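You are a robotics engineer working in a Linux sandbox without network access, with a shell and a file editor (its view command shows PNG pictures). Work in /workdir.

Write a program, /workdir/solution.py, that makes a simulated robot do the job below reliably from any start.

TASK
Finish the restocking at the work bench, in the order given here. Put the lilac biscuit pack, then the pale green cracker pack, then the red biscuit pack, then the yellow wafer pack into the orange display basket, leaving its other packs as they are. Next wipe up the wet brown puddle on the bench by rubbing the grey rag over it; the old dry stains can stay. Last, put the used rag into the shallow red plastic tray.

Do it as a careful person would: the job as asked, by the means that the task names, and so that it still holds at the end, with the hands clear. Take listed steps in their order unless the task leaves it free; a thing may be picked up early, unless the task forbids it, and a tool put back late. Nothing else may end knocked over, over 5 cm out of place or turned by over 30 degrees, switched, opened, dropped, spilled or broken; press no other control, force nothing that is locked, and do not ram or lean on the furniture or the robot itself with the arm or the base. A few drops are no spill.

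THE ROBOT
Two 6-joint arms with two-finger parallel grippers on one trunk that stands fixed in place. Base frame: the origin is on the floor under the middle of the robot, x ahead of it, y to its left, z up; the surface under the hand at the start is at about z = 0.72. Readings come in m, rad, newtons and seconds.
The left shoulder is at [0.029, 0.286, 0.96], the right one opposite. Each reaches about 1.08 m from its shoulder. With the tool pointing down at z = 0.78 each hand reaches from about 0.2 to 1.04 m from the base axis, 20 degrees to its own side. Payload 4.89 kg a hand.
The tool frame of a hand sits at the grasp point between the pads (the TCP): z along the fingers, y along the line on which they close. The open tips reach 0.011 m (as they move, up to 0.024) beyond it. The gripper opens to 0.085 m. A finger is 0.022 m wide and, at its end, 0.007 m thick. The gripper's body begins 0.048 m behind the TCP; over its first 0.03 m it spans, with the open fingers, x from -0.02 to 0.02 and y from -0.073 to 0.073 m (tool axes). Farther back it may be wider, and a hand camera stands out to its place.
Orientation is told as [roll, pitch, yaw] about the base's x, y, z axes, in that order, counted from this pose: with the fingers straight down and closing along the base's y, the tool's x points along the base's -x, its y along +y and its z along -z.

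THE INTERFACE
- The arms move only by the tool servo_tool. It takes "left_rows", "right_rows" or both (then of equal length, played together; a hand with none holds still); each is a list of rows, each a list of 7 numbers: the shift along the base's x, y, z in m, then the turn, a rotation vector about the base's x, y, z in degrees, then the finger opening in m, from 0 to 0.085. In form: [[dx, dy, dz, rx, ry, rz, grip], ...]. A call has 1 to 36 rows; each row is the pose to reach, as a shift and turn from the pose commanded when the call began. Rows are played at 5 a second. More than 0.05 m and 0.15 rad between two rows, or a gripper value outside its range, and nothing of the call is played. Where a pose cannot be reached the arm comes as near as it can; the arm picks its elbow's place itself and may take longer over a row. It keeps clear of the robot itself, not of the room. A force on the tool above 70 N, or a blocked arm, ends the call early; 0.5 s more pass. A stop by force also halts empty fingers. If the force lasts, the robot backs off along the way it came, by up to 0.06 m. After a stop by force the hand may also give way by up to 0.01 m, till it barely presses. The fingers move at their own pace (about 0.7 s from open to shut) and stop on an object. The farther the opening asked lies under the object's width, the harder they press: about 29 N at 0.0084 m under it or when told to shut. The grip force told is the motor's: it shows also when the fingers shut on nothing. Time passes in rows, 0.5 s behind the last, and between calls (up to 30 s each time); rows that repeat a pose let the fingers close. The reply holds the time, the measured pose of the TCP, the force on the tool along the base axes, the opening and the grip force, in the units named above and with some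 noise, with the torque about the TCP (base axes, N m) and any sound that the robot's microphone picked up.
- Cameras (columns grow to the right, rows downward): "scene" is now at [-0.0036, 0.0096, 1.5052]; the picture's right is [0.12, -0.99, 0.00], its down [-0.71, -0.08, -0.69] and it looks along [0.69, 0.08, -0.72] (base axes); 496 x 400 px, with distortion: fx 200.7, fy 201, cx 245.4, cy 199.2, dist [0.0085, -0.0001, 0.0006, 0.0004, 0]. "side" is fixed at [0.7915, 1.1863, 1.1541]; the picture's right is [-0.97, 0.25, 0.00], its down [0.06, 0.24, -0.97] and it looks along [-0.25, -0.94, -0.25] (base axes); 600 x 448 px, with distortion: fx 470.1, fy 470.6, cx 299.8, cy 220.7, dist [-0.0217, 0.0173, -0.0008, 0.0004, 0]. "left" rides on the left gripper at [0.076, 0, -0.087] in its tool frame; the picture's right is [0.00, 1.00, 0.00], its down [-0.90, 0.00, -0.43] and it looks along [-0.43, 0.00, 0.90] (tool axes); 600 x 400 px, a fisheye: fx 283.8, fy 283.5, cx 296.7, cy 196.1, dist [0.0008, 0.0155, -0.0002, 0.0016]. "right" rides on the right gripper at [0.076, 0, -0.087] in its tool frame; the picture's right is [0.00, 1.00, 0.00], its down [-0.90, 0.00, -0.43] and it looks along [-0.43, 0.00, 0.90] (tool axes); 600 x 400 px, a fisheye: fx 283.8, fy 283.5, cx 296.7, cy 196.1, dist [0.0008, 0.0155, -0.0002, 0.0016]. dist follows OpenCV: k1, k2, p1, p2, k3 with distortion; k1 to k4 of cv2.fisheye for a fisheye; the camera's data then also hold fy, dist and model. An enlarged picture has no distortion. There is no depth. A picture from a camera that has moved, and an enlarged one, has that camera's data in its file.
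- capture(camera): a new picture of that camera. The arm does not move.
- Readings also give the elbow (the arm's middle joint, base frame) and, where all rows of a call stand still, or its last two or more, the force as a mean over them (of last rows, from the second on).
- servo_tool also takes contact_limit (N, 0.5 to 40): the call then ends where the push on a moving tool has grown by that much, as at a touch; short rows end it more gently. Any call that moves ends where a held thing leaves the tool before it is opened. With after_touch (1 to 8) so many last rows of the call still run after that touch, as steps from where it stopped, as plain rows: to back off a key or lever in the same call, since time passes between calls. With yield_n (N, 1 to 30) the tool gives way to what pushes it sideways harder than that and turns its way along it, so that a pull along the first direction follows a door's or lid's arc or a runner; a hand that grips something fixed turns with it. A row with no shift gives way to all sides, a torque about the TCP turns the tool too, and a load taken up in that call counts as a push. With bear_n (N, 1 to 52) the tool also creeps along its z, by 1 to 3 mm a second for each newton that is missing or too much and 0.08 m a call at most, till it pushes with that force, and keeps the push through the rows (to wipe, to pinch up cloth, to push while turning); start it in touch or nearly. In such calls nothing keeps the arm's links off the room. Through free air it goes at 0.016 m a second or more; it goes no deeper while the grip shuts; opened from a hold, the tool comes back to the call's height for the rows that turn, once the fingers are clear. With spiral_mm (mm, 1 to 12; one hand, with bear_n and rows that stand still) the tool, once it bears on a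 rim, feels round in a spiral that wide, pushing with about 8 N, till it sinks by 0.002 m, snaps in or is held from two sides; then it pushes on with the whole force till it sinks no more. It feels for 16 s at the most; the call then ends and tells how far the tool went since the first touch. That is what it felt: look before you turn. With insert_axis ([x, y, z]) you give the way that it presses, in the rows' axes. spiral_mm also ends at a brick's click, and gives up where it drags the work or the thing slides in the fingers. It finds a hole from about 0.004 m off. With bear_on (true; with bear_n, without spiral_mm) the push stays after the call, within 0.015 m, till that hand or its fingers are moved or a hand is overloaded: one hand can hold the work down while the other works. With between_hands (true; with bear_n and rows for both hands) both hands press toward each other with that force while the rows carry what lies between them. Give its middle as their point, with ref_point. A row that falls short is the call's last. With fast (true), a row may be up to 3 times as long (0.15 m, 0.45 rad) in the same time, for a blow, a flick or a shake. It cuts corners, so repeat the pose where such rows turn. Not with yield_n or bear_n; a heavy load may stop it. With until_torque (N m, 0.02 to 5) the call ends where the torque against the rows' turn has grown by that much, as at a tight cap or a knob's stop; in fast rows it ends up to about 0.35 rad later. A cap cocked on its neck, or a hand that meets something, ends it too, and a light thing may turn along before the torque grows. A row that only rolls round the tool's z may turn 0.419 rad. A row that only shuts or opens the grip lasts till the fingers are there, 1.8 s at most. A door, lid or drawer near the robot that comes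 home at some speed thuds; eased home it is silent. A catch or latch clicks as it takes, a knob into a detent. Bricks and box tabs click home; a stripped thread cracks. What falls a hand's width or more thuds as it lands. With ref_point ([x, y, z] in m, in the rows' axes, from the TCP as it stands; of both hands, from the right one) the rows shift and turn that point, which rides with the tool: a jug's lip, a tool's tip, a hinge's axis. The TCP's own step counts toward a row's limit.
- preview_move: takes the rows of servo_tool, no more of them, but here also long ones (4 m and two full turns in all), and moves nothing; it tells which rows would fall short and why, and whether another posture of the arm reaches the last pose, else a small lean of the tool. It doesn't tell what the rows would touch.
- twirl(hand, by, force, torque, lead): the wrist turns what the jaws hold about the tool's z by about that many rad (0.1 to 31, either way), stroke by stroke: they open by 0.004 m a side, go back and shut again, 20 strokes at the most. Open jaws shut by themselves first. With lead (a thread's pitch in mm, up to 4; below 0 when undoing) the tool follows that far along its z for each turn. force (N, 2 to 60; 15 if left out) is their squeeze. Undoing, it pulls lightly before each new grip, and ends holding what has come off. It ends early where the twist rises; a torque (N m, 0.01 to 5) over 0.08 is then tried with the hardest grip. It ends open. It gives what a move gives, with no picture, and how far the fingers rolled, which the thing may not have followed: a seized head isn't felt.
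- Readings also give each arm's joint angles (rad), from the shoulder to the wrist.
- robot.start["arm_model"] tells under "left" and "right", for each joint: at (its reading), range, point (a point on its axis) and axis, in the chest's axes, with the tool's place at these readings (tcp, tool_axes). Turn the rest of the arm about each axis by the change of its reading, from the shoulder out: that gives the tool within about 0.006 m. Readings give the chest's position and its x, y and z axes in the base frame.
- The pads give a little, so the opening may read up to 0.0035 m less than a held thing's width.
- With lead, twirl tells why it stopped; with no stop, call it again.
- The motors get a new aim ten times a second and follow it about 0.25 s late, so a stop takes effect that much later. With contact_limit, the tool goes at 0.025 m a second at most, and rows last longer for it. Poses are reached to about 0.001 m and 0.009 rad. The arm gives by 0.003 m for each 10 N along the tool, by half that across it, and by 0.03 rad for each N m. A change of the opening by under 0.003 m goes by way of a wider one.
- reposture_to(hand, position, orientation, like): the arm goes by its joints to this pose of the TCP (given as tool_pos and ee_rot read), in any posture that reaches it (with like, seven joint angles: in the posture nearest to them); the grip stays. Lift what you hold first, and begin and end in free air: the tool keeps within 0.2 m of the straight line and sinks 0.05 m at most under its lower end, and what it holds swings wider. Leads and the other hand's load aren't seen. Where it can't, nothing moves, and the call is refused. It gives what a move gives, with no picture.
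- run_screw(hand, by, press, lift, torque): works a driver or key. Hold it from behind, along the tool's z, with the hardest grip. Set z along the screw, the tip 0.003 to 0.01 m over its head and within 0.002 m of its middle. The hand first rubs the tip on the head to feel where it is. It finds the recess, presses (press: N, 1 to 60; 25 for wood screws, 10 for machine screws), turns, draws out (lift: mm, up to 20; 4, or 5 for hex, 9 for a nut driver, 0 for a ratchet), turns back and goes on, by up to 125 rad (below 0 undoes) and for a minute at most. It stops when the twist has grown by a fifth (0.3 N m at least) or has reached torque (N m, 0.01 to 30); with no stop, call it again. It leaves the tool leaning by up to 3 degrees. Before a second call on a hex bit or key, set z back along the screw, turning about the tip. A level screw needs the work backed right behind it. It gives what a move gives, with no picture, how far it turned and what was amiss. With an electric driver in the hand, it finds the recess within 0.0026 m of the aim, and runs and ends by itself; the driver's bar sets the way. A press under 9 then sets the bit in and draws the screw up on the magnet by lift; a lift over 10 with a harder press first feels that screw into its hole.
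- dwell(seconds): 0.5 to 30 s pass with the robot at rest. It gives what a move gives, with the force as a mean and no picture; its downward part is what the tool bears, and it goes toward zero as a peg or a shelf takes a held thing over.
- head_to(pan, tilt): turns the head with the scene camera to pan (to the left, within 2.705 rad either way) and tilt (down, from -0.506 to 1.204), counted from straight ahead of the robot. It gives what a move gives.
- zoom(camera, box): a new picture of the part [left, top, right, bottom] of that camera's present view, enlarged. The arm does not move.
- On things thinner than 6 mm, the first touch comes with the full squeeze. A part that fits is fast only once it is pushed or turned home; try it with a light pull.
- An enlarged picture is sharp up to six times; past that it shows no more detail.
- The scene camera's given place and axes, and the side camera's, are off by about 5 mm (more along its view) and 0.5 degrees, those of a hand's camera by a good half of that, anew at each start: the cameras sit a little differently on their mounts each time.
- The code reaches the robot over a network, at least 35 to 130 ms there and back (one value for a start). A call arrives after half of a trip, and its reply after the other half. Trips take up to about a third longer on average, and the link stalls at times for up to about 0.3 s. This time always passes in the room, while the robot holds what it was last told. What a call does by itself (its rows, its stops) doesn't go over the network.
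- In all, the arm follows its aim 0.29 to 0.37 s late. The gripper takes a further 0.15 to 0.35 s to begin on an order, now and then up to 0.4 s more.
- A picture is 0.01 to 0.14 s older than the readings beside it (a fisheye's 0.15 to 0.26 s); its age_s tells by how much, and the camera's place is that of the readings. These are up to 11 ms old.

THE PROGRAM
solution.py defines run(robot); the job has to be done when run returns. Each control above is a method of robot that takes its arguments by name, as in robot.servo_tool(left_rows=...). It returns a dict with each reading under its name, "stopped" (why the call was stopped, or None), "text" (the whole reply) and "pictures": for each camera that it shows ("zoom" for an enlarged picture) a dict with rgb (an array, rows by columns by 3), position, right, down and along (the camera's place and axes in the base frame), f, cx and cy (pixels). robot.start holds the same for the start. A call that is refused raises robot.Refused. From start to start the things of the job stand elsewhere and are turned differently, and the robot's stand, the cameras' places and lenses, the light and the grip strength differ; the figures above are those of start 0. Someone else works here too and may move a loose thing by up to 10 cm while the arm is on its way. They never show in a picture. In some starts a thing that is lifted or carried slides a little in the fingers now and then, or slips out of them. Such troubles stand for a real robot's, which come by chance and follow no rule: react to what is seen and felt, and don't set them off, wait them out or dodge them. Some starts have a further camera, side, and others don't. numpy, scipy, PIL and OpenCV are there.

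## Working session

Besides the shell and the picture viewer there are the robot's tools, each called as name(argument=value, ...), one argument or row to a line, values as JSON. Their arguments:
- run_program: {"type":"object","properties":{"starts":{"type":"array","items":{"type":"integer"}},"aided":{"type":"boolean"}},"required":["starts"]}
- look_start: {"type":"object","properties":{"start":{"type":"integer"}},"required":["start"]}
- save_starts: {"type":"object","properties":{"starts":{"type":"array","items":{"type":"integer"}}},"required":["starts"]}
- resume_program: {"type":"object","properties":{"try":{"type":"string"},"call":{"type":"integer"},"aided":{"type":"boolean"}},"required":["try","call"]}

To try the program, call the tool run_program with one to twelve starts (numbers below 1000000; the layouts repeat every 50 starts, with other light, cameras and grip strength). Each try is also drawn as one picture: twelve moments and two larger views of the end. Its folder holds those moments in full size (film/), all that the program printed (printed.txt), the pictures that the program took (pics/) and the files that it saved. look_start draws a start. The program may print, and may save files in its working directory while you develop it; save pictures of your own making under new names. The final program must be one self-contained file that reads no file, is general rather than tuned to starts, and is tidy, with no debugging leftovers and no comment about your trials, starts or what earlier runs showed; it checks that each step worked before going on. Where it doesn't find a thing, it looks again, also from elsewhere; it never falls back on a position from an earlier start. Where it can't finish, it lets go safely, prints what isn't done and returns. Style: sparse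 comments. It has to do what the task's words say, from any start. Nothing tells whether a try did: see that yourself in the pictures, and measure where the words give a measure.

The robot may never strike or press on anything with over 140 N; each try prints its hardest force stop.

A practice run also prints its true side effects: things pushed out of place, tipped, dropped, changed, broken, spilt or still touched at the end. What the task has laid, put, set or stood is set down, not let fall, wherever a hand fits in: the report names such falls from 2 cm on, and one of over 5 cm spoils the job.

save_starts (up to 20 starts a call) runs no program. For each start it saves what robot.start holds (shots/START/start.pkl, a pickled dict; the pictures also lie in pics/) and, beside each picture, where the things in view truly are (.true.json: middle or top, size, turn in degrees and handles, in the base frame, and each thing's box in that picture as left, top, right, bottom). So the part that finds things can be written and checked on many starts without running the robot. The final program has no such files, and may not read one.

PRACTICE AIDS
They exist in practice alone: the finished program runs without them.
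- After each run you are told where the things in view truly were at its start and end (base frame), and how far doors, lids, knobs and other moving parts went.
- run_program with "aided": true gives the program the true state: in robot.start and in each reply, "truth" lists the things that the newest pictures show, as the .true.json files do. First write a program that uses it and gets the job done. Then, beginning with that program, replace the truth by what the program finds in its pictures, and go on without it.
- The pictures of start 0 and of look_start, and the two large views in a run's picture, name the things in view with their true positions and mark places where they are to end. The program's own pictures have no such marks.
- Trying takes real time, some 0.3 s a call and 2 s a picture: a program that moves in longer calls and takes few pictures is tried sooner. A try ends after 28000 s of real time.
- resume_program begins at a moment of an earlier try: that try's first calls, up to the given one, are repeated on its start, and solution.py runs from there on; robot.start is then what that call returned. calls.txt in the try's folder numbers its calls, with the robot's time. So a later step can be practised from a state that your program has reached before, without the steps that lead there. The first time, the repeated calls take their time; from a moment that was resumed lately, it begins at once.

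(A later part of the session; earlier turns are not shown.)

run_program(
  starts=[34,35,36,37,38,39,60,67,51,69,78,52],
)

```text
start 34: the program ran to its end; ended at 417 s after 169 calls; force stops 0; side effects: none; picture: runs/020_start34/film.png
truly, at the start (base frame, m): tea biscuit pack middle [0.536, -0.1, 0.725], turned -36.0 degrees; orange display basket top [0.906, -0.047, 0.726], turned 175.0 degrees; cracker pack middle [0.455, -0.264, 0.725], turned 4.0 degrees; cream biscuit pack middle [0.315, -0.208, 0.727], turned 72.0 degrees; wafer pack middle [0.601, -0.443, 0.725], turned 151.0 degrees; dust rag middle [0.676, 0.287, 0.733], its own corners [[0.678, 0.264, 0.723], [0.546, 0.293, 0.723], [0.74, 0.42, 0.724], [0.765, 0.187, 0.725]], 62% lying open; red tray top [0.388, 0.372, 0.724], turned -163.0 degrees; crisp bag middle [0.675, -0.69, 0.745], turned 94.0 degrees
truly, at the end (base frame, m): tea biscuit pack middle [0.887, 0.003, 0.731], turned -3.0 degrees; orange display basket top [0.906, -0.047, 0.726], turned 175.0 degrees; cracker pack middle [0.886, -0.089, 0.731], turned -2.0 degrees; cream biscuit pack middle [0.792, 0.005, 0.732], turned -87.0 degrees; wafer pack middle [0.798, 0.002, 0.743], turned 108.0 degrees; dust rag middle [0.404, 0.375, 0.747], its own corners [[0.41, 0.35, 0.73], [0.329, 0.374, 0.728], [0.385, 0.373, 0.727], [0.479, 0.323, 0.731]], 28% lying open; red tray top [0.388, 0.372, 0.724], turned -163.0 degrees; plastic tray middle [0.388, 0.372, 0.734], turned -163.0 degrees; crisp bag middle [0.675, -0.69, 0.745], turned 94.0 degrees; sponge middle [0.37, -0.82, 0.736]; cardboard tray middle [0.676, -0.765, 0.759], turned 90.0 degrees

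start 35: the program ran to its end; ended at 393 s after 163 calls; force stops 0; side effects: none; picture: runs/020_start35/film.png
truly, at the start (base frame, m): tea biscuit pack middle [0.609, 0.09, 0.725], turned 63.0 degrees; orange display basket top [0.945, -0.001, 0.726], turned 179.0 degrees; cracker pack middle [0.348, -0.437, 0.725], turned -158.0 degrees; cream biscuit pack middle [0.46, -0.416, 0.727], turned -73.0 degrees; wafer pack middle [0.541, -0.069, 0.725], turned -50.0 degrees; dust rag middle [0.676, 0.337, 0.733], its own corners [[0.678, 0.314, 0.723], [0.546, 0.342, 0.723], [0.74, 0.469, 0.724], [0.765, 0.236, 0.725]], 62% lying open; red tray top [0.368, 0.366, 0.724], turned 43.0 degrees
truly, at the end (base frame, m): tea biscuit pack middle [0.879, 0.005, 0.731], turned -108.0 degrees; orange display basket top [0.945, -0.001, 0.726], turned 180.0 degrees; cracker pack middle [0.881, 0.008, 0.742], turned -117.0 degrees; cream biscuit pack middle [0.88, 0.008, 0.754], turned -61.0 degrees; wafer pack middle [0.881, 0.005, 0.765], turned -49.0 degrees; dust rag middle [0.377, 0.369, 0.744], its own corners [[0.397, 0.341, 0.727], [0.313, 0.359, 0.728], [0.379, 0.383, 0.727], [0.462, 0.352, 0.732]], 29% lying open; red tray top [0.368, 0.366, 0.724], turned 43.0 degrees; crisp bag middle [0.675, -0.64, 0.745], turned 94.0 degrees; plastic tray middle [0.368, 0.366, 0.734], turned 43.0 degrees; sponge middle [0.37, -0.77, 0.736]; cardboard tray middle [0.676, -0.715, 0.759], turned 90.0 degrees; cake bar middle [0.6, -0.8, 0.733], turned 96.0 degrees

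start 36: the program ran to its end; ended at 268 s after 114 calls; force stops 0; side effects: none; picture: runs/020_start36/film.png
truly, at the start (base frame, m): tea biscuit pack middle [0.638, -0.092, 0.725], turned -166.0 degrees; orange display basket top [0.96, -0.032, 0.726], turned 90.0 degrees; cracker pack middle [0.39, -0.086, 0.725], turned -133.0 degrees; cream biscuit pack middle [0.39, -0.44, 0.727], turned -172.0 degrees; wafer pack middle [0.614, -0.291, 0.725], turned -119.0 degrees; dust rag middle [0.676, 0.337, 0.733], its own corners [[0.678, 0.314, 0.723], [0.546, 0.343, 0.723], [0.74, 0.47, 0.724], [0.765, 0.237, 0.725]], 62% lying open; red tray top [0.341, 0.319, 0.724], turned 104.0 degrees
truly, at the end (base frame, m): tea biscuit pack middle [0.935, 0.003, 0.731], turned -122.0 degrees; cracker pack middle [0.912, -0.006, 0.742], turned -85.0 degrees; cream biscuit pack middle [0.923, -0.001, 0.754], turned -149.0 degrees; wafer pack middle [1.005, 0.075, 0.73], turned -36.0 degrees; dust rag middle [0.342, 0.315, 0.747], its own corners [[0.332, 0.292, 0.742], [0.326, 0.382, 0.727], [0.335, 0.32, 0.728], [0.308, 0.256, 0.728]], 23% lying open; red tray top [0.341, 0.319, 0.724], turned 104.0 degrees; crisp bag middle [0.675, -0.64, 0.745], turned 94.0 degrees; sponge middle [0.37, -0.77, 0.736]; cardboard tray middle [0.676, -0.715, 0.759], turned 90.0 degrees; cake bar middle [0.6, -0.8, 0.733], turned 96.0 degrees; plastic tray middle [0.341, 0.319, 0.734], turned 104.0 degrees

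start 37: the program ran to its end; ended at 300 s after 130 calls; force stops 0; side effects: none; picture: runs/020_start37/film.png
truly, at the start (base frame, m): tea biscuit pack middle [0.62, -0.284, 0.725], turned -16.0 degrees; orange display basket top [1.01, -0.032, 0.726], turned 90.0 degrees; cracker pack middle [0.444, -0.466, 0.725], turned 53.0 degrees; cream biscuit pack middle [0.409, -0.07, 0.727], turned -141.0 degrees; wafer pack middle [0.74, -0.127, 0.725], turned 8.0 degrees; dust rag middle [0.726, 0.337, 0.733], its own corners [[0.728, 0.314, 0.723], [0.596, 0.342, 0.723], [0.79, 0.469, 0.724], [0.815, 0.236, 0.725]], 62% lying open; red tray top [0.434, 0.29, 0.724], turned 155.0 degrees
truly, at the end (base frame, m): tea biscuit pack middle [0.968, -0.006, 0.731], turned 80.0 degrees; cracker pack middle [0.966, -0.003, 0.742], turned 51.0 degrees; cream biscuit pack middle [0.961, 0.0, 0.754], turned 34.0 degrees; wafer pack middle [0.963, -0.002, 0.765], turned 32.0 degrees; dust rag middle [0.448, 0.287, 0.744], its own corners [[0.45, 0.263, 0.727], [0.339, 0.319, 0.727], [0.455, 0.288, 0.727], [0.472, 0.199, 0.729]], 30% lying open; red tray top [0.434, 0.29, 0.724], turned 155.0 degrees; sponge middle [0.42, -0.77, 0.736]; crisp bag middle [0.725, -0.64, 0.745], turned 94.0 degrees; plastic tray middle [0.434, 0.29, 0.734], turned 155.0 degrees; cardboard tray middle [0.726, -0.715, 0.759], turned 90.0 degrees

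start 38: the program ran to its end; ended at 438 s after 99 calls; force stops 0; side effects: none; picture: runs/020_start38/film.png
truly, at the start (base frame, m): tea biscuit pack middle [0.756, -0.142, 0.725], turned -105.0 degrees; orange display basket top [1.01, -0.032, 0.726], turned 90.0 degrees; cracker pack middle [0.367, -0.265, 0.725], turned 158.0 degrees; cream biscuit pack middle [0.56, -0.467, 0.727], turned -72.0 degrees; wafer pack middle [0.724, -0.266, 0.725], turned -29.0 degrees; dust rag middle [0.726, 0.337, 0.733], its own corners [[0.728, 0.314, 0.723], [0.596, 0.342, 0.723], [0.79, 0.469, 0.724], [0.815, 0.236, 0.725]], 62% lying open; red tray top [0.414, 0.358, 0.724], turned 133.0 degrees
truly, at the end (base frame, m): tea biscuit pack middle [0.821, -0.112, 0.725], turned -103.0 degrees; orange display basket top [1.01, -0.032, 0.726], turned 90.0 degrees; cracker pack middle [0.367, -0.265, 0.725], turned 158.0 degrees; cream biscuit pack middle [0.56, -0.467, 0.727], turned -72.0 degrees; wafer pack middle [0.724, -0.266, 0.725], turned -29.0 degrees; dust rag middle [0.726, 0.337, 0.733], its own corners [[0.728, 0.314, 0.723], [0.596, 0.342, 0.723], [0.79, 0.469, 0.724], [0.815, 0.236, 0.725]], 62% lying open; red tray top [0.414, 0.358, 0.724], turned 133.0 degrees; sponge middle [0.42, -0.77, 0.736]; plastic tray middle [0.414, 0.358, 0.734], turned 133.0 degrees; crisp bag middle [0.725, -0.64, 0.745], turned 94.0 degrees; cardboard tray middle [0.726, -0.715, 0.759], turned 90.0 degrees
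Stopped: the lilac biscuit pack could not be brought into the basket. Not done: put the lilac biscuit pack into the basket; put the pale green cracker pack into the basket; put the red biscuit pack into the basket; put the yellow wafer pack into the basket; wipe up the puddle; put the rag into the tray.

start 39: the program ran to its end; ended at 271 s after 120 calls; force stops 0; side effects: none; picture: runs/020_start39/film.png
truly, at the start (base frame, m): tea biscuit pack middle [0.601, -0.011, 0.725], turned -55.0 degrees; cracker pack middle [0.441, -0.047, 0.725], turned 32.0 degrees; cream biscuit pack middle [0.403, -0.228, 0.727], turned -80.0 degrees; wafer pack middle [0.807, -0.428, 0.725], turned -158.0 degrees; dust rag middle [0.726, 0.337, 0.733], its own corners [[0.728, 0.314, 0.723], [0.596, 0.342, 0.723], [0.79, 0.469, 0.724], [0.815, 0.236, 0.725]], 62% lying open; red tray top [0.415, 0.288, 0.724], turned 10.0 degrees
truly, at the end (base frame, m): tea biscuit pack middle [0.968, -0.012, 0.731], turned -96.0 degrees; cracker pack middle [0.967, -0.003, 0.742], turned -132.0 degrees; cream biscuit pack middle [0.961, 0.002, 0.754], turned -137.0 degrees; wafer pack middle [0.969, 0.002, 0.765], turned 49.0 degrees; dust rag middle [0.424, 0.291, 0.743], its own corners [[0.434, 0.263, 0.728], [0.368, 0.305, 0.726], [0.427, 0.289, 0.727], [0.5, 0.237, 0.734]], 30% lying open; red tray top [0.415, 0.288, 0.724], turned 10.0 degrees; sponge middle [0.42, -0.77, 0.736]; crisp bag middle [0.725, -0.64, 0.745], turned 94.0 degrees; plastic tray middle [0.415, 0.288, 0.734], turned 10.0 degrees; cardboard tray middle [0.726, -0.715, 0.759], turned 90.0 degrees

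start 60: the program ran to its end; ended at 384 s after 157 calls; force stops 0; side effects: none; picture: runs/020_start60/film.png
truly, at the start (base frame, m): tea biscuit pack middle [0.708, 0.053, 0.725], turned 94.0 degrees; orange display basket top [0.96, -0.032, 0.726], turned 90.0 degrees; cracker pack middle [0.476, -0.462, 0.725], turned 46.0 degrees; cream biscuit pack middle [0.426, -0.107, 0.727], turned -3.0 degrees; wafer pack middle [0.654, -0.234, 0.725], turned 62.0 degrees; dust rag middle [0.676, 0.337, 0.733], its own corners [[0.678, 0.314, 0.723], [0.546, 0.343, 0.723], [0.74, 0.47, 0.724], [0.765, 0.237, 0.725]], 62% lying open; red tray top [0.388, 0.444, 0.724], turned 41.0 degrees
truly, at the end (base frame, m): tea biscuit pack middle [0.932, 0.002, 0.731], turned 125.0 degrees; orange display basket top [0.96, -0.032, 0.726], turned 90.0 degrees; cracker pack middle [0.93, 0.004, 0.742], turned 56.0 degrees; cream biscuit pack middle [1.001, 0.066, 0.732], turned 145.0 degrees; wafer pack middle [0.932, 0.003, 0.752], turned 32.0 degrees; dust rag middle [0.387, 0.457, 0.746], its own corners [[0.4, 0.458, 0.739], [0.341, 0.435, 0.727], [0.397, 0.439, 0.727], [0.465, 0.44, 0.727]], 27% lying open; red tray top [0.388, 0.444, 0.724], turned 41.0 degrees; plastic tray middle [0.388, 0.444, 0.734], turned 41.0 degrees; crisp bag middle [0.675, -0.64, 0.745], turned 94.0 degrees; sponge middle [0.37, -0.77, 0.736]; cardboard tray middle [0.676, -0.715, 0.759], turned 90.0 degrees; cake bar middle [0.6, -0.8, 0.733], turned 96.0 degrees

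start 67: the program ran to its end; ended at 262 s after 108 calls; force stops 0; side effects: none; picture: runs/020_start67/film.png
truly, at the start (base frame, m): tea biscuit pack middle [0.747, -0.278, 0.725], turned -154.0 degrees; orange display basket top [0.924, 0.012, 0.726], turned 2.0 degrees; cracker pack middle [0.446, -0.215, 0.725], turned 36.0 degrees; cream biscuit pack middle [0.388, -0.395, 0.727], turned 129.0 degrees; wafer pack middle [0.762, -0.424, 0.725], turned 119.0 degrees; dust rag middle [0.726, 0.337, 0.733], its own corners [[0.728, 0.314, 0.723], [0.596, 0.343, 0.723], [0.79, 0.47, 0.724], [0.815, 0.237, 0.725]], 62% lying open; red tray top [0.417, 0.353, 0.724], turned -153.0 degrees
truly, at the end (base frame, m): tea biscuit pack middle [0.962, -0.043, 0.731], turned -171.0 degrees; orange display basket top [0.924, 0.012, 0.726], turned 2.0 degrees; cracker pack middle [0.955, 0.059, 0.731], turned 3.0 degrees; cream biscuit pack middle [0.976, -0.043, 0.743], turned 5.0 degrees; wafer pack middle [0.969, -0.045, 0.754], turned -165.0 degrees; dust rag middle [0.426, 0.365, 0.747], its own corners [[0.447, 0.363, 0.729], [0.373, 0.343, 0.727], [0.424, 0.367, 0.728], [0.502, 0.333, 0.729]], 25% lying open; red tray top [0.417, 0.353, 0.724], turned -153.0 degrees; sponge middle [0.42, -0.77, 0.736]; plastic tray middle [0.417, 0.353, 0.734], turned -153.0 degrees; crisp bag middle [0.725, -0.64, 0.745], turned 94.0 degrees; cardboard tray middle [0.726, -0.715, 0.759], turned 90.0 degrees

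start 51: the program ran to its end; ended at 348 s after 142 calls; force stops 0; side effects: none; picture: runs/020_start51/film.png
truly, at the start (base frame, m): tea biscuit pack middle [0.64, -0.043, 0.725], turned -68.0 degrees; orange display basket top [0.91, -0.032, 0.726], turned 90.0 degrees; cracker pack middle [0.298, -0.107, 0.725], turned -47.0 degrees; cream biscuit pack middle [0.452, -0.256, 0.727], turned -169.0 degrees; wafer pack middle [0.503, -0.436, 0.725], turned -10.0 degrees; dust rag middle [0.626, 0.337, 0.733], its own corners [[0.628, 0.314, 0.723], [0.496, 0.342, 0.723], [0.69, 0.469, 0.724], [0.715, 0.236, 0.725]], 62% lying open; red tray top [0.312, 0.311, 0.724], turned 123.0 degrees; sandwich biscuit pack middle [0.804, -0.141, 0.753], turned 88.0 degrees; sandwich biscuit pack middle [0.819, -0.138, 0.753], turned 88.0 degrees; sandwich biscuit pack middle [0.835, -0.14, 0.753], turned 88.0 degrees; sandwich biscuit pack middle [0.85, -0.142, 0.753], turned 88.0 degrees; sandwich biscuit pack middle [0.866, -0.141, 0.753], turned 88.0 degrees; crisp bag middle [0.895, -0.309, 0.741], turned 91.0 degrees; sandwich biscuit pack middle [0.882, -0.145, 0.753], turned 89.0 degrees; sandwich biscuit pack middle [0.897, -0.144, 0.753], turned 89.0 degrees; sandwich biscuit pack middle [0.913, -0.14, 0.753], turned 89.0 degrees
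truly, at the end (base frame, m): tea biscuit pack middle [1.0, 0.018, 0.731], turned -55.0 degrees; orange display basket top [0.91, -0.032, 0.726], turned 90.0 degrees; cracker pack middle [0.894, 0.001, 0.731], turned 129.0 degrees; cream biscuit pack middle [0.9, -0.002, 0.743], turned 176.0 degrees; wafer pack middle [0.969, 0.058, 0.738], turned -55.0 degrees; dust rag middle [0.318, 0.303, 0.748], its own corners [[0.313, 0.284, 0.741], [0.292, 0.367, 0.728], [0.304, 0.309, 0.727], [0.299, 0.22, 0.729]], 25% lying open; red tray top [0.312, 0.311, 0.724], turned 123.0 degrees; crisp bag middle [0.625, -0.64, 0.745], turned 94.0 degrees; cardboard tray middle [0.626, -0.715, 0.759], turned 90.0 degrees; cake bar middle [0.55, -0.8, 0.733], turned 96.0 degrees; sponge middle [0.32, -0.77, 0.736]

start 69: the program ran to its end; ended at 304 s after 128 calls; force stops 0; side effects: none; picture: runs/020_start69/film.png
truly, at the start (base frame, m): tea biscuit pack middle [0.615, 0.055, 0.725], turned 16.0 degrees; orange display basket top [0.91, 0.018, 0.726], turned 90.0 degrees; cracker pack middle [0.353, -0.352, 0.725], turned -49.0 degrees; cream biscuit pack middle [0.458, -0.118, 0.727], turned -155.0 degrees; wafer pack middle [0.493, -0.38, 0.725], turned 14.0 degrees; dust rag middle [0.626, 0.387, 0.733], its own corners [[0.628, 0.364, 0.723], [0.496, 0.392, 0.723], [0.69, 0.519, 0.724], [0.715, 0.286, 0.725]], 62% lying open; red tray top [0.324, 0.369, 0.724], turned 90.0 degrees; cake bar middle [0.789, 0.151, 0.752], turned 90.0 degrees
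truly, at the end (base frame, m): tea biscuit pack middle [0.962, 0.114, 0.731], turned 144.0 degrees; cracker pack middle [0.894, 0.047, 0.731], turned 153.0 degrees; cream biscuit pack middle [0.895, 0.048, 0.743], turned 175.0 degrees; wafer pack middle [0.964, 0.112, 0.741], turned -41.0 degrees; dust rag middle [0.318, 0.378, 0.745], its own corners [[0.332, 0.388, 0.741], [0.301, 0.314, 0.726], [0.326, 0.372, 0.726], [0.381, 0.451, 0.731]], 31% lying open; red tray top [0.324, 0.369, 0.724], turned 90.0 degrees; crisp bag middle [0.625, -0.59, 0.745], turned 94.0 degrees; cardboard tray middle [0.626, -0.665, 0.759], turned 90.0 degrees; cake bar middle [0.55, -0.75, 0.733], turned 96.0 degrees; sponge middle [0.32, -0.72, 0.736]; plastic tray middle [0.324, 0.369, 0.734], turned 90.0 degrees; sandwich biscuit pack middle [0.7, -0.745, 0.731], turned 94.0 degrees

start 78: the program ran to its end; ended at 341 s after 150 calls; force stops 0; side effects: none; picture: runs/020_start78/film.png
truly, at the start (base frame, m): tea biscuit pack middle [0.656, -0.112, 0.725], turned -135.0 degrees; cracker pack middle [0.382, -0.12, 0.725], turned -166.0 degrees; cream biscuit pack middle [0.488, -0.261, 0.727], turned 126.0 degrees; wafer pack middle [0.689, -0.343, 0.725], turned 71.0 degrees; dust rag middle [0.676, 0.337, 0.733], its own corners [[0.678, 0.314, 0.723], [0.546, 0.342, 0.723], [0.74, 0.469, 0.724], [0.765, 0.236, 0.725]], 62% lying open; red tray top [0.326, 0.361, 0.724], turned 93.0 degrees
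truly, at the end (base frame, m): tea biscuit pack middle [0.905, -0.009, 0.731], turned -88.0 degrees; cracker pack middle [0.991, 0.063, 0.731], turned -38.0 degrees; cream biscuit pack middle [0.904, 0.001, 0.743], turned 45.0 degrees; wafer pack middle [0.904, -0.009, 0.754], turned 177.0 degrees; dust rag middle [0.314, 0.372, 0.746], its own corners [[0.342, 0.39, 0.735], [0.295, 0.311, 0.727], [0.326, 0.377, 0.727], [0.382, 0.448, 0.73]], 29% lying open; red tray top [0.326, 0.361, 0.724], turned 93.0 degrees; crisp bag middle [0.675, -0.64, 0.745], turned 94.0 degrees; sponge middle [0.37, -0.77, 0.736]; cardboard tray middle [0.676, -0.715, 0.759], turned 90.0 degrees; plastic tray middle [0.326, 0.361, 0.734], turned 93.0 degrees; cake bar middle [0.6, -0.8, 0.733], turned 96.0 degrees

start 52: the program ran to its end; ended at 265 s after 114 calls; force stops 0; side effects: none; picture: runs/020_start52/film.png
truly, at the start (base frame, m): tea biscuit pack middle [0.617, 0.033, 0.725], turned -168.0 degrees; orange display basket top [0.96, -0.082, 0.726], turned 90.0 degrees; cracker pack middle [0.389, -0.135, 0.725], turned -56.0 degrees; cream biscuit pack middle [0.331, -0.284, 0.727], turned 61.0 degrees; wafer pack middle [0.685, -0.157, 0.725], turned -22.0 degrees; dust rag middle [0.676, 0.287, 0.733], its own corners [[0.678, 0.264, 0.723], [0.546, 0.293, 0.723], [0.74, 0.42, 0.724], [0.765, 0.187, 0.725]], 62% lying open; red tray top [0.378, 0.284, 0.724], turned -89.0 degrees
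truly, at the end (base frame, m): tea biscuit pack middle [0.948, -0.054, 0.731], turned 92.0 degrees; orange display basket top [0.96, -0.082, 0.726], turned 90.0 degrees; cracker pack middle [0.938, -0.055, 0.742], turned -88.0 degrees; cream biscuit pack middle [0.992, 0.039, 0.732], turned -178.0 degrees; wafer pack middle [0.945, -0.057, 0.752], turned -5.0 degrees; dust rag middle [0.386, 0.272, 0.749], its own corners [[0.39, 0.259, 0.745], [0.39, 0.337, 0.726], [0.375, 0.273, 0.727], [0.317, 0.235, 0.727]], 25% lying open; red tray top [0.378, 0.284, 0.724], turned -89.0 degrees; crisp bag middle [0.675, -0.69, 0.745], turned 94.0 degrees; sponge middle [0.37, -0.82, 0.736]; cardboard tray middle [0.676, -0.765, 0.759], turned 90.0 degrees; plastic tray middle [0.378, 0.284, 0.734], turned -89.0 degrees
```

```bash
cd /workdir/dev; ls; wc -l p*.py; cat lg.sh; cat sm.sh; sh lg.sh 020_start38 0 500 | head -150
```

```text
build.sh
cam.py
dr.sh
e1.py
e2.py
e3.py
e4.py
ed.py
explib.py
lg.sh
lib.py
mont.py
mv.py
p1_vision.py
p2_plan.py
p3_job.py
p9_debug.py
pud.py
show.py
slips.py
sm.sh
t1.py
t10.py
t11.py
t2.py
t3.py
t4.py
t5.py
t9.py
tr.py
vw.py
x_drop.py
x_rag.py
x_side.py
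x_tray.py
  624 p1_vision.py
  273 p2_plan.py
  697 p3_job.py
   60 p9_debug.py
   12 pud.py
 1666 total
# usage: lg.sh run from to
awk -v a=$2 -v b=$3 '$1>=a && $1<=b' /workdir/runs/$1/log.txt | sed 's/(\.,/(/; s/stopped in row/STOP/; s/(left hand): //; s/(right hand): //; s/the force on the tool changed by as much as was asked/touch/; s/; the commanded.*//' | sed 's/Plan([^)]*),\?\(.*->\|.*RAISED\)/P\1/' | cut -c1-${4:-210}
# summary of anomalies in a batch
for d in /workdir/runs/$1_*; do r=$(basename $d); echo "== $r"; sh /workdir/dev/lg.sh $r 8 5000 ${2:-150} | sed 's/Plan([^)]*)/P/' | grep "None$\|False$\|RAISED\|moved.*True\|thud\|left the\|slide_pack\|basket_shift\|lower.*-> 0.0[1-9]\|clock:" | grep -v "has_moved.*False\|survey\|let_go\|take_rag.*None\|rub (.*None\|wipe (\|_rag (left) -> None\|stow_rag (.) -> None"; done
   4.2   play left 15  [0.470 0.559 1.070] [0.000 0.000 0.000] err1 F [0.0, 0.0, 0.4] w 0.0852 0.1
   6.9   play right 10  [0.470 -0.560 1.070] [0.000 -0.002 0.000] err1 F [0.1, -1.0, 0.2] w 0.0854 0.2
   8.3 find_basket ((V0,V1,V3,V4)) -> [1.042 0.018 0.096]
  16.4   play left 20  [0.872 0.089 1.043] [0.002 0.201 1.665] err2 F [-0.8, 0.5, -0.2] w 0.0852 0.0
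  16.4 refine_basket (V5,[1.042 0.018 0.096]) -> ([1.048 0.005 0.002],0.4419)
  16.4 find_basket ((V5)) -> [1.006 -0.042 1.515]
  16.4 refine_basket (V5,[1.042 0.018 3.237]) -> ([1.048 0.047 3.148],0.4881)
  16.4 refine_basket (V5,[1.006 -0.042 1.515]) -> ([1.010 -0.032 1.570],0.8825)
  23.4   play left 22  [0.811 0.111 1.045] [-0.009 0.199 -1.084] err2 F [0.2, -0.1, -0.5] w 0.0852 0.0
  25.3   play left 6  [0.825 0.107 1.044] [0.004 0.201 -1.468] err1 F [0.0, 1.0, 0.2] w 0.0852 0.0
  25.3 refine_basket (V6,[1.010 -0.032 1.570]) -> ([1.010 -0.030 1.577],0.9940)
  25.3 find_on_bench (V0,dark red,0.5500) -> ([0.412 0.359 2.324],0.7200,0.7733,1.8947)
  25.3 find_rag (V0,[0.412 0.359 2.324]) -> (arr(3602, 2),arr(1980, 2),[0.702 0.330])
  25.3 find_on_bench (V0,dark red,0.6000) -> ([0.412 0.359 2.324],0.7200,0.7733,1.8947)
  25.3 find_on_bench (V0,lilac,0.7500,.) -> ([0.752 -0.141 1.330],0.7200,0.8487,2.0423)
  25.3 find_on_bench (V0,green,0.7500,.) -> ([0.366 -0.264 2.760],0.7200,0.9843,2.2243)
  25.3 find_on_bench (V0,red,0.7500,.) -> ([0.558 -0.462 1.879],0.7200,0.9705,2.0342)
  25.3 find_on_bench (V0,yellow,0.7500,.) -> ([0.720 -0.264 2.641],0.7200,0.9872,2.0211)
  25.3 find_puddle (V0) -> arr(675, 2)
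  25.3 survey (.) -> None
  25.3 plan (left,lilac) -> Plan(left lean13 sh-26 spot[0.019 0.066 0.637] rpy[-0.151 0.331 2.180] place[0.953 -0.029 0.759] clr9 sc-72)
  25.3 plan (right,lilac) -> Plan(right lean-27 sh-26 spot[0.048 0.021 -0.686] rpy[-0.100 -0.355 0.937] place[0.968 -0.005 0.760] clr16 sc-36)
  25.3 plan_slide (left,lilac,arr(417, 681)) -> (left,[0.750 -0.140 0.756],[0.061 -0.083 -0.670],[-0.016 -0.004 0.000],0.0200,0.0346)
  25.3 plan_slide (right,lilac,arr(417, 681)) -> (right,[0.749 -0.141 0.757],[0.002 -0.146 0.102],[-0.019 0.004 0.000],0.0200,0.0343)
  46.2   play left 16  [0.751 -0.140 0.811] [0.066 -0.082 -0.675] err1 F [0.9, -0.1, -0.3] w 0.0 24.4
  46.2 find_on_bench (V7,lilac,0.4500,.) -> ([0.755 -0.141 1.311],0.7200,0.9107,2.5552)
  50.8   play left 18 {'contact_limit': 3} [0.752 -0.141 0.745] [0.066 -0.082 -0.675] err9 F [0.0, 0.4, 1.4] w 0.0 24.0 STOP 18 touch
  55.5   play left 20 {'bear_n': 3} [0.738 -0.145 0.745] [0.068 -0.082 -0.675] err2 F [0.8, 0.6, 4.7] w 0.0 24.5
  58.1   play left 9  [0.737 -0.144 0.855] [0.066 -0.082 -0.675] err2 F [-0.2, -0.2, 0.8] w 0.0 24.2
  58.1 find_on_bench (V8,lilac,0.4500,.) -> ([0.813 -0.110 1.350],0.7200,0.9495,2.6045)
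  58.1 slide_pack (lilac) -> True
  60.6   play left 7  [0.737 -0.145 0.943] [0.066 -0.082 -0.675] err1 F [0.2, 0.6, 1.7] w 0.0 23.8
  60.6 plan (left,lilac) -> Plan(left lean10 sh-16 spot[0.034 0.052 0.442] rpy[-0.241 0.248 1.976] place[0.958 -0.009 0.758] clr9 sc-181)
  60.6 plan (right,lilac) -> Plan(right lean24 sh19 spot[0.037 0.039 2.358] rpy[0.091 0.272 -2.311] place[0.953 -0.008 0.761] clr16 sc-99)
  60.6 plan_slide (left,lilac,arr(417, 681)) -> (left,[0.780 -0.115 0.758],[0.026 -0.382 0.005],[-0.077 0.000 0.000],0.0167,0.0259)
  60.6 plan_slide (right,lilac,arr(417, 681)) -> (right,[0.781 -0.109 0.758],[0.006 -0.375 0.006],[-0.080 -0.005 0.000],0.0155,0.0258)
  78.0   play left 16  [0.779 -0.116 0.813] [0.026 -0.384 0.007] err1 F [0.5, 0.5, 0.6] w 0.0 24.1
  78.0 find_on_bench (V9,lilac,0.4500,.) -> ([0.813 -0.111 1.356],0.7200,0.9774,2.5666)
  82.2   play left 18 {'contact_limit': 3} [0.781 -0.116 0.756] [0.026 -0.384 0.007] err18 F [-0.5, -0.3, 1.3] w 0.0 24.7 STOP 16 touch
  87.0   play left 20 {'bear_n': 3} [0.712 -0.115 0.746] [0.023 -0.396 0.011] err13 F [4.8, 1.0, 8.9] w 0.0 24.5
  89.6   play left 9  [0.709 -0.115 0.852] [0.026 -0.384 0.007] err6 F [-0.5, -0.6, -0.5] w 0.0 24.7
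  89.6 find_on_bench (V10,lilac,0.4500,.) -> ([0.813 -0.112 1.325],0.7200,0.8614,2.0799)
  89.6 slide_pack (lilac) -> True
  92.2   play left 7  [0.708 -0.115 0.944] [0.026 -0.384 0.007] err1 F [0.1, -0.4, -0.1] w 0.0 24.0
  92.2 plan (left,lilac) -> Plan(left lean-8 sh-1 spot[0.018 0.062 -2.574] rpy[0.013 -0.319 -0.999] place[0.944 -0.007 0.753] clr9 sc-183)
  92.2 plan (right,lilac) -> Plan(right lean-20 sh-15 spot[0.022 0.051 -0.083] rpy[-0.142 -0.293 1.542] place[0.955 -0.028 0.755] clr16 sc-95)
  92.2 plan_slide (left,lilac,arr(417, 681)) -> (left,[0.781 -0.114 0.758],[0.012 -0.379 -0.004],[-0.076 0.006 0.000],0.0160,0.0260)
  92.2 plan_slide (right,lilac,arr(417, 681)) -> (right,[0.782 -0.110 0.758],[-0.030 -0.374 0.105],[-0.077 -0.002 0.000],0.0144,0.0258)
 109.3   play left 9  [0.780 -0.115 0.814] [0.012 -0.375 -0.004] err1 F [-0.3, -0.6, 0.2] w 0.0 24.3
 109.3 find_on_bench (V11,lilac,0.4500,.) -> ([0.814 -0.112 1.339],0.7200,0.9712,2.5319)
 113.6   play left 18 {'contact_limit': 3} [0.783 -0.114 0.756] [0.012 -0.375 -0.004] err18 F [0.3, -0.5, 1.4] w 0.0 24.5 STOP 16 touch
 118.4   play left 20 {'bear_n': 3} [0.717 -0.108 0.746] [0.007 -0.387 0.000] err13 F [5.6, -0.1, 11.1] w 0.0 24.4
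 121.0   play left 9  [0.714 -0.106 0.851] [0.012 -0.375 -0.004] err7 F [0.0, -0.2, 0.1] w 0.0 24.0
 121.0 find_on_bench (V12,lilac,0.4500,.) -> ([0.813 -0.111 1.349],0.7200,0.8711,2.1335)
 121.0 slide_pack (lilac) -> True
 123.8   play left 7  [0.714 -0.108 0.943] [0.012 -0.375 -0.004] err2 F [-0.2, 0.2, 0.2] w 0.0 24.7
 123.8 plan (left,lilac) -> Plan(left lean7 sh-4 spot[0.015 0.059 2.334] rpy[0.260 0.180 -2.339] place[0.948 -0.011 0.756] clr9 sc-186)
 123.8 plan (right,lilac) -> Plan(right lean-21 sh-19 spot[0.035 0.029 -0.646] rpy[-0.168 -0.276 0.991] place[0.964 -0.011 0.759] clr18 sc-99)
 123.8 plan_slide (left,lilac,arr(417, 681)) -> (left,[0.781 -0.112 0.758],[-0.088 -0.373 0.091],[-0.079 -0.003 0.000],0.0153,0.0257)
 123.8 plan_slide (right,lilac,arr(417, 681)) -> (right,[0.782 -0.111 0.758],[-0.056 -0.376 0.053],[-0.084 0.004 0.000],0.0150,0.0254)
 140.8   play left 10  [0.781 -0.111 0.813] [-0.085 -0.377 0.089] err1 F [0.0, 0.1, -0.2] w 0.0 23.7
 140.8 find_on_bench (V13,lilac,0.4500,.) -> ([0.815 -0.112 1.343],0.7200,0.9744,2.4896)
 145.0   play left 18 {'contact_limit': 3} [0.783 -0.112 0.755] [-0.084 -0.377 0.089] err18 F [-0.4, -0.2, 1.1] w 0.0 24.3 STOP 16 touch
 149.7   play left 20 {'bear_n': 3} [0.712 -0.116 0.746] [-0.087 -0.391 0.093] err13 F [6.9, 0.7, 11.3] w 0.0 23.8
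 152.3   play left 9  [0.709 -0.117 0.851] [-0.084 -0.377 0.089] err7 F [0.0, -0.1, 0.7] w 0.0 24.6
 152.3 find_on_bench (V14,lilac,0.4500,.) -> ([0.814 -0.112 1.329],0.7200,0.8503,2.0788)
 152.3 slide_pack (lilac) -> True
 155.0   play left 7  [0.710 -0.116 0.943] [-0.084 -0.377 0.089] err1 F [0.7, 0.6, -0.4] w 0.0 24.6
 155.0 plan (left,lilac) -> Plan(left lean-6 sh-8 spot[0.030 0.049 -3.079] rpy[0.250 -0.148 -1.527] place[0.955 0.010 0.755] clr10 sc-190)
 155.0 plan (right,lilac) -> Plan(right lean21 sh19 spot[0.039 0.033 2.424] rpy[0.127 0.295 -2.238] place[0.959 -0.008 0.756] clr16 sc-95)
 155.0 plan_slide (left,lilac,arr(417, 681)) -> (left,[0.782 -0.115 0.758],[0.115 -0.368 -0.105],[-0.077 -0.003 0.000],0.0145,0.0257)
 155.0 plan_slide (right,lilac,arr(417, 681)) -> (right,[0.782 -0.114 0.758],[-0.025 -0.373 0.031],[-0.083 -0.004 0.000],0.0148,0.0255)
 173.9   play left 11  [0.781 -0.115 0.815] [0.108 -0.366 -0.103] err3 F [0.4, -0.2, 0.7] w 0.0 23.7
 173.9 find_on_bench (V15,lilac,0.4500,.) -> ([0.814 -0.112 1.338],0.7200,0.9986,2.5883)
 178.2   play left 19 {'contact_limit': 3} [0.784 -0.115 0.756] [0.108 -0.365 -0.103] err19 F [-0.4, -0.2, 0.0] w 0.0 24.2 STOP 16 touch
 183.0   play left 20 {'bear_n': 3} [0.716 -0.117 0.746] [0.106 -0.379 -0.101] err14 F [7.2, 0.5, 12.0] w 0.0 24.1
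 185.6   play left 9  [0.713 -0.116 0.852] [0.108 -0.366 -0.103] err7 F [-0.3, -0.5, -0.6] w 0.0 24.7
 185.6 find_on_bench (V16,lilac,0.4500,.) -> ([0.815 -0.112 1.336],0.7200,0.8583,2.0856)
 185.6 slide_pack (lilac) -> True
 188.3   play left 7  [0.713 -0.117 0.944] [0.108 -0.366 -0.103] err1 F [0.4, -0.4, -0.5] w 0.0 24.0
 188.3 plan (left,lilac) -> Plan(left lean8 sh-2 spot[0.017 0.061 0.860] rpy[-0.115 0.272 2.420] place[0.945 -0.013 0.755] clr10 sc-187)
 188.3 plan (right,lilac) -> Plan(right lean20 sh26 spot[0.024 0.051 -3.130] rpy[0.163 0.273 -1.497] place[0.956 -0.036 0.758] clr18 sc-98)
 188.3 plan_slide (left,lilac,arr(417, 681)) -> (left,[0.783 -0.113 0.758],[0.033 -0.373 -0.021],[-0.078 0.001 0.000],0.0136,0.0255)
 188.3 plan_slide (right,lilac,arr(417, 681)) -> (right,[0.783 -0.114 0.758],[0.019 -0.371 -0.007],[-0.084 -0.010 0.000],0.0139,0.0252)
 206.4   play left 9  [0.785 -0.112 0.812] [0.033 -0.375 -0.026] err2 F [0.1, -0.2, -0.4] w 0.0 24.0
 206.4 find_on_bench (V17,lilac,0.4500,.) -> ([0.816 -0.112 1.355],0.7200,0.9825,2.5454)
 210.7   play left 18 {'contact_limit': 3} [0.784 -0.113 0.756] [0.033 -0.375 -0.026] err18 F [-0.6, -0.6, 1.5] w 0.0 24.6 STOP 16 touch
 215.4   play left 20 {'bear_n': 3} [0.714 -0.112 0.746] [0.030 -0.387 -0.023] err13 F [5.2, 0.5, 8.6] w 0.0 24.5
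 218.0   play left 9  [0.711 -0.111 0.852] [0.033 -0.376 -0.026] err7 F [0.3, 0.3, -0.8] w 0.0 24.6
 218.0 find_on_bench (V18,lilac,0.4500,.) -> ([0.815 -0.112 1.357],0.7200,0.8540,2.0235)
 218.0 slide_pack (lilac) -> True
 220.7   play left 7  [0.713 -0.112 0.944] [0.033 -0.376 -0.026] err1 F [0.4, 0.4, 0.4] w 0.0 23.9
 220.7 plan (left,lilac) -> Plan(left lean13 sh-25 spot[0.006 0.078 1.577] rpy[0.154 0.302 -3.096] place[0.950 -0.022 0.757] clr7 sc-196)
 220.7 plan (right,lilac) -> Plan(right lean21 sh25 spot[0.040 0.024 2.524] rpy[0.178 0.283 -2.120] place[0.965 -0.012 0.758] clr18 sc-103)
 220.7 plan_slide (left,lilac,arr(417, 681)) -> (left,[0.783 -0.117 0.758],[0.055 -0.376 -0.031],[-0.087 -0.006 0.000],0.0139,0.0249)
 220.7 plan_slide (right,lilac,arr(417, 681)) -> (right,[0.784 -0.113 0.758],[0.061 -0.371 -0.025],[-0.085 0.001 0.000],0.0129,0.0250)
 240.7   play left 22  [0.470 0.561 1.069] [0.002 -0.002 0.000] err1 F [-0.6, 0.2, 0.0] w 0.0 24.6
 245.9   play right 22  [0.784 -0.113 0.813] [0.063 -0.372 -0.024] err0 F [-0.2, -0.3, -0.6] w 0.0001 23.9
 245.9 find_on_bench (V19,lilac,0.4500,.) -> ([0.817 -0.112 1.372],0.7200,0.9257,2.4258)
 250.3   play right 18 {'contact_limit': 3} [0.785 -0.114 0.756] [0.063 -0.372 -0.024] err18 F [-0.5, -0.4, 0.9] w 0.0001 23.9 STOP 16 touch
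 255.1   play right 20 {'bear_n': 3} [0.710 -0.112 0.746] [0.064 -0.386 -0.026] err13 F [6.4, -0.1, 11.9] w 0.0001 24.4
 257.7   play right 9  [0.705 -0.111 0.851] [0.063 -0.372 -0.024] err8 F [-0.2, 0.2, 0.0] w 0.0001 24.3
 257.7 find_on_bench (V20,lilac,0.4500,.) -> ([0.817 -0.112 1.371],0.7200,0.8289,2.0467)
 257.7 slide_pack (lilac) -> True
 260.4   play right 7  [0.707 -0.112 0.946] [0.063 -0.372 -0.024] err3 F [-0.2, -0.8, 0.4] w 0.0001 23.9
 260.4 plan (left,lilac) -> Plan(left lean-8 sh-19 spot[0.027 0.050 -3.110] rpy[0.205 -0.198 -1.562] place[0.955 0.019 0.754] clr14 sc-201)
 260.4 plan (right,lilac) -> Plan(right lean22 sh26 spot[0.041 0.022 2.429] rpy[0.166 0.290 -2.216] place[0.965 -0.010 0.759] clr18 sc-109)
 260.4 plan_slide (left,lilac,arr(417, 681)) -> (left,[0.786 -0.112 0.758],[0.028 -0.374 -0.031],[-0.088 -0.007 0.000],0.0113,0.0246)
 260.4 plan_slide (right,lilac,arr(417, 681)) -> (right,[0.785 -0.111 0.758],[-0.058 -0.373 0.051],[-0.087 -0.001 0.000],0.0117,0.0247)
 277.9   play right 10  [0.784 -0.113 0.811] [-0.061 -0.373 0.054] err3 F [0.6, -0.2, -0.5] w 0.0001 23.5
 277.9 find_on_bench (V21,lilac,0.4500,.) -> ([0.817 -0.112 1.366],0.7200,0.9243,2.4013)
 282.0   play right 18 {'contact_limit': 3} [0.786 -0.111 0.756] [-0.061 -0.373 0.054] err18 F [0.8, 0.4, 0.3] w 0.0001 24.5 STOP 16 touch
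 286.8   play right 20 {'bear_n': 3} [0.708 -0.112 0.746] [-0.060 -0.387 0.052] err13 F [7.8, 0.3, 12.3] w 0.0001 24.3
 289.4   play right 9  [0.705 -0.112 0.852] [-0.061 -0.374 0.054] err7 F [-0.5, 0.3, -0.5] w 0.0001 24.0
 289.4 find_on_bench (V22,lilac,0.4500,.) -> ([0.816 -0.112 1.362],0.7200,0.8308,2.1113)
 289.4 slide_pack (lilac) -> True
 292.1   play right 7  [0.706 -0.112 0.943] [-0.061 -0.374 0.054] err1 F [0.7, -0.5, 0.5] w 0.0001 24.0
 292.1 plan (left,lilac) -> Plan(left lean-9 sh-26 spot[0.028 0.044 -2.731] rpy[0.076 -0.271 -1.166] place[0.952 0.025 0.750] clr13 sc-203)
 292.1 plan (right,lilac) -> Plan(right lean23 sh16 spot[0.041 0.033 2.413] rpy[0.068 0.332 -2.267] place[0.961 -0.004 0.754] clr14 sc-111)
 292.1 plan_slide (left,lilac,arr(417, 681)) -> (left,[0.785 -0.113 0.758],[-0.011 -0.373 -0.012],[-0.090 -0.006 0.000],0.0119,0.0246)
 292.1 plan_slide (right,lilac,arr(417, 681)) -> (right,[0.785 -0.113 0.758],[-0.081 -0.372 0.085],[-0.085 0.005 0.000],0.0123,0.0248)
 308.8   play right 10  [0.783 -0.113 0.814] [-0.080 -0.372 0.077] err2 F [-0.5, 0.3, -0.3] w 0.0001 23.7
 308.8 find_on_bench (V23,lilac,0.4500,.) -> ([0.817 -0.112 1.375],0.7200,0.9515,2.4611)
 313.1   play right 19 {'contact_limit': 3} [0.785 -0.113 0.755] [-0.080 -0.370 0.076] err18 F [-0.8, 0.3, 1.1] w 0.0001 24.6 STOP 17 touch
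 317.9   play right 20 {'bear_n': 3} [0.710 -0.109 0.746] [-0.079 -0.386 0.075] err13 F [7.4, -1.2, 11.0] w 0.0001 24.4
 320.5   play right 9  [0.707 -0.108 0.851] [-0.080 -0.370 0.077] err7 F [-1.0, -0.3, 0.8] w 0.0001 24.1
 320.5 find_on_bench (V24,lilac,0.4500,.) -> ([0.818 -0.112 1.366],0.7200,0.8255,2.0705)
 320.5 slide_pack (lilac) -> True
 323.3   play right 7  [0.708 -0.109 0.944] [-0.080 -0.370 0.077] err1 F [-0.1, -0.1, 0.7] w 0.0001 24.1
 323.3 plan (left,lilac) -> Plan(left lean6 sh25 spot[0.029 0.040 0.462] rpy[-0.133 0.221 2.025] place[0.954 0.024 0.752] clr14 sc-201)
 323.3 plan (right,lilac) -> Plan(right lean23 sh7 spot[0.032 0.040 2.411] rpy[0.089 0.314 -2.261] place[0.960 -0.006 0.755] clr15 sc-119)
 323.3 plan_slide (left,lilac,arr(417, 681)) -> (left,[0.786 -0.112 0.758],[-0.051 -0.376 0.049],[-0.085 0.005 0.000],0.0108,0.0245)
 323.3 plan_slide (right,lilac,arr(417, 681)) -> (right,[0.786 -0.116 0.758],[-0.016 -0.373 0.013],[-0.085 -0.004 0.000],0.0113,0.0246)
 341.1   play right 10  [0.783 -0.117 0.813] [-0.017 -0.372 0.017] err2 F [0.1, 0.2, 0.9] w 0.0001 24.1
 341.1 find_on_bench (V25,lilac,0.4500,.) -> ([0.818 -0.112 1.365],0.7200,0.9372,2.4313)
 345.3   play right 18 {'contact_limit': 3} [0.787 -0.116 0.756] [-0.017 -0.372 0.017] err18 F [-0.7, 0.1, 0.2] w 0.0001 24.7 STOP 16 touch
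 350.0   play right 20 {'bear_n': 3} [0.711 -0.120 0.746] [-0.016 -0.386 0.016] err13 F [5.5, 0.2, 10.8] w 0.0001 23.7
 352.6   play right 9  [0.707 -0.120 0.852] [-0.017 -0.372 0.017] err7 F [0.1, -0.6, -0.1] w 0.0001 24.2
 352.6 find_on_bench (V26,lilac,0.4500,.) -> ([0.817 -0.112 1.357],0.7200,0.8289,2.1099)
 352.6 slide_pack (lilac) -> True
 355.3   play right 7  [0.708 -0.121 0.945] [-0.017 -0.372 0.017] err2 F [0.4, 0.1, -0.7] w 0.0001 23.9
 355.3 plan (left,lilac) -> Plan(left lean-12 sh-23 spot[0.032 0.041 -2.626] rpy[0.121 -0.223 -1.074] place[0.953 0.024 0.751] clr13 sc-204)
 355.3 plan (right,lilac) -> Plan(right lean22 sh25 spot[0.046 0.026 2.403] rpy[0.098 0.314 -2.267] place[0.961 -0.006 0.755] clr15 sc-107)
 355.3 plan_slide (left,lilac,arr(417, 681)) -> (left,[0.785 -0.115 0.758],[0.013 -0.373 -0.001],[-0.082 -0.005 0.000],0.0119,0.0249)
 355.3 plan_slide (right,lilac,arr(417, 681)) -> (right,[0.785 -0.116 0.758],[0.070 -0.373 -0.033],[-0.084 -0.001 0.000],0.0117,0.0248)
 372.9   play right 16  [0.468 -0.560 1.069] [0.004 -0.004 0.000] err2 F [0.0, -0.1, 0.1] w 0.0001 24.1
 378.9   play left 26  [0.784 -0.115 0.814] [0.009 -0.372 0.004] err2 F [0.9, -0.3, 0.0] w 0.0 24.5
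 378.9 find_on_bench (V27,lilac,0.4500,.) -> ([0.818 -0.112 1.342],0.7200,0.9740,2.5005)
 383.2   play left 19 {'contact_limit': 3} [0.787 -0.115 0.756] [0.009 -0.372 0.004] err18 F [0.1, 0.0, 1.7] w 0.0 24.0 STOP 17 touch
 388.0   play left 20 {'bear_n': 3} [0.714 -0.119 0.746] [0.005 -0.384 0.007] err14 F [7.4, 0.1, 12.3] w 0.0 24.2
```

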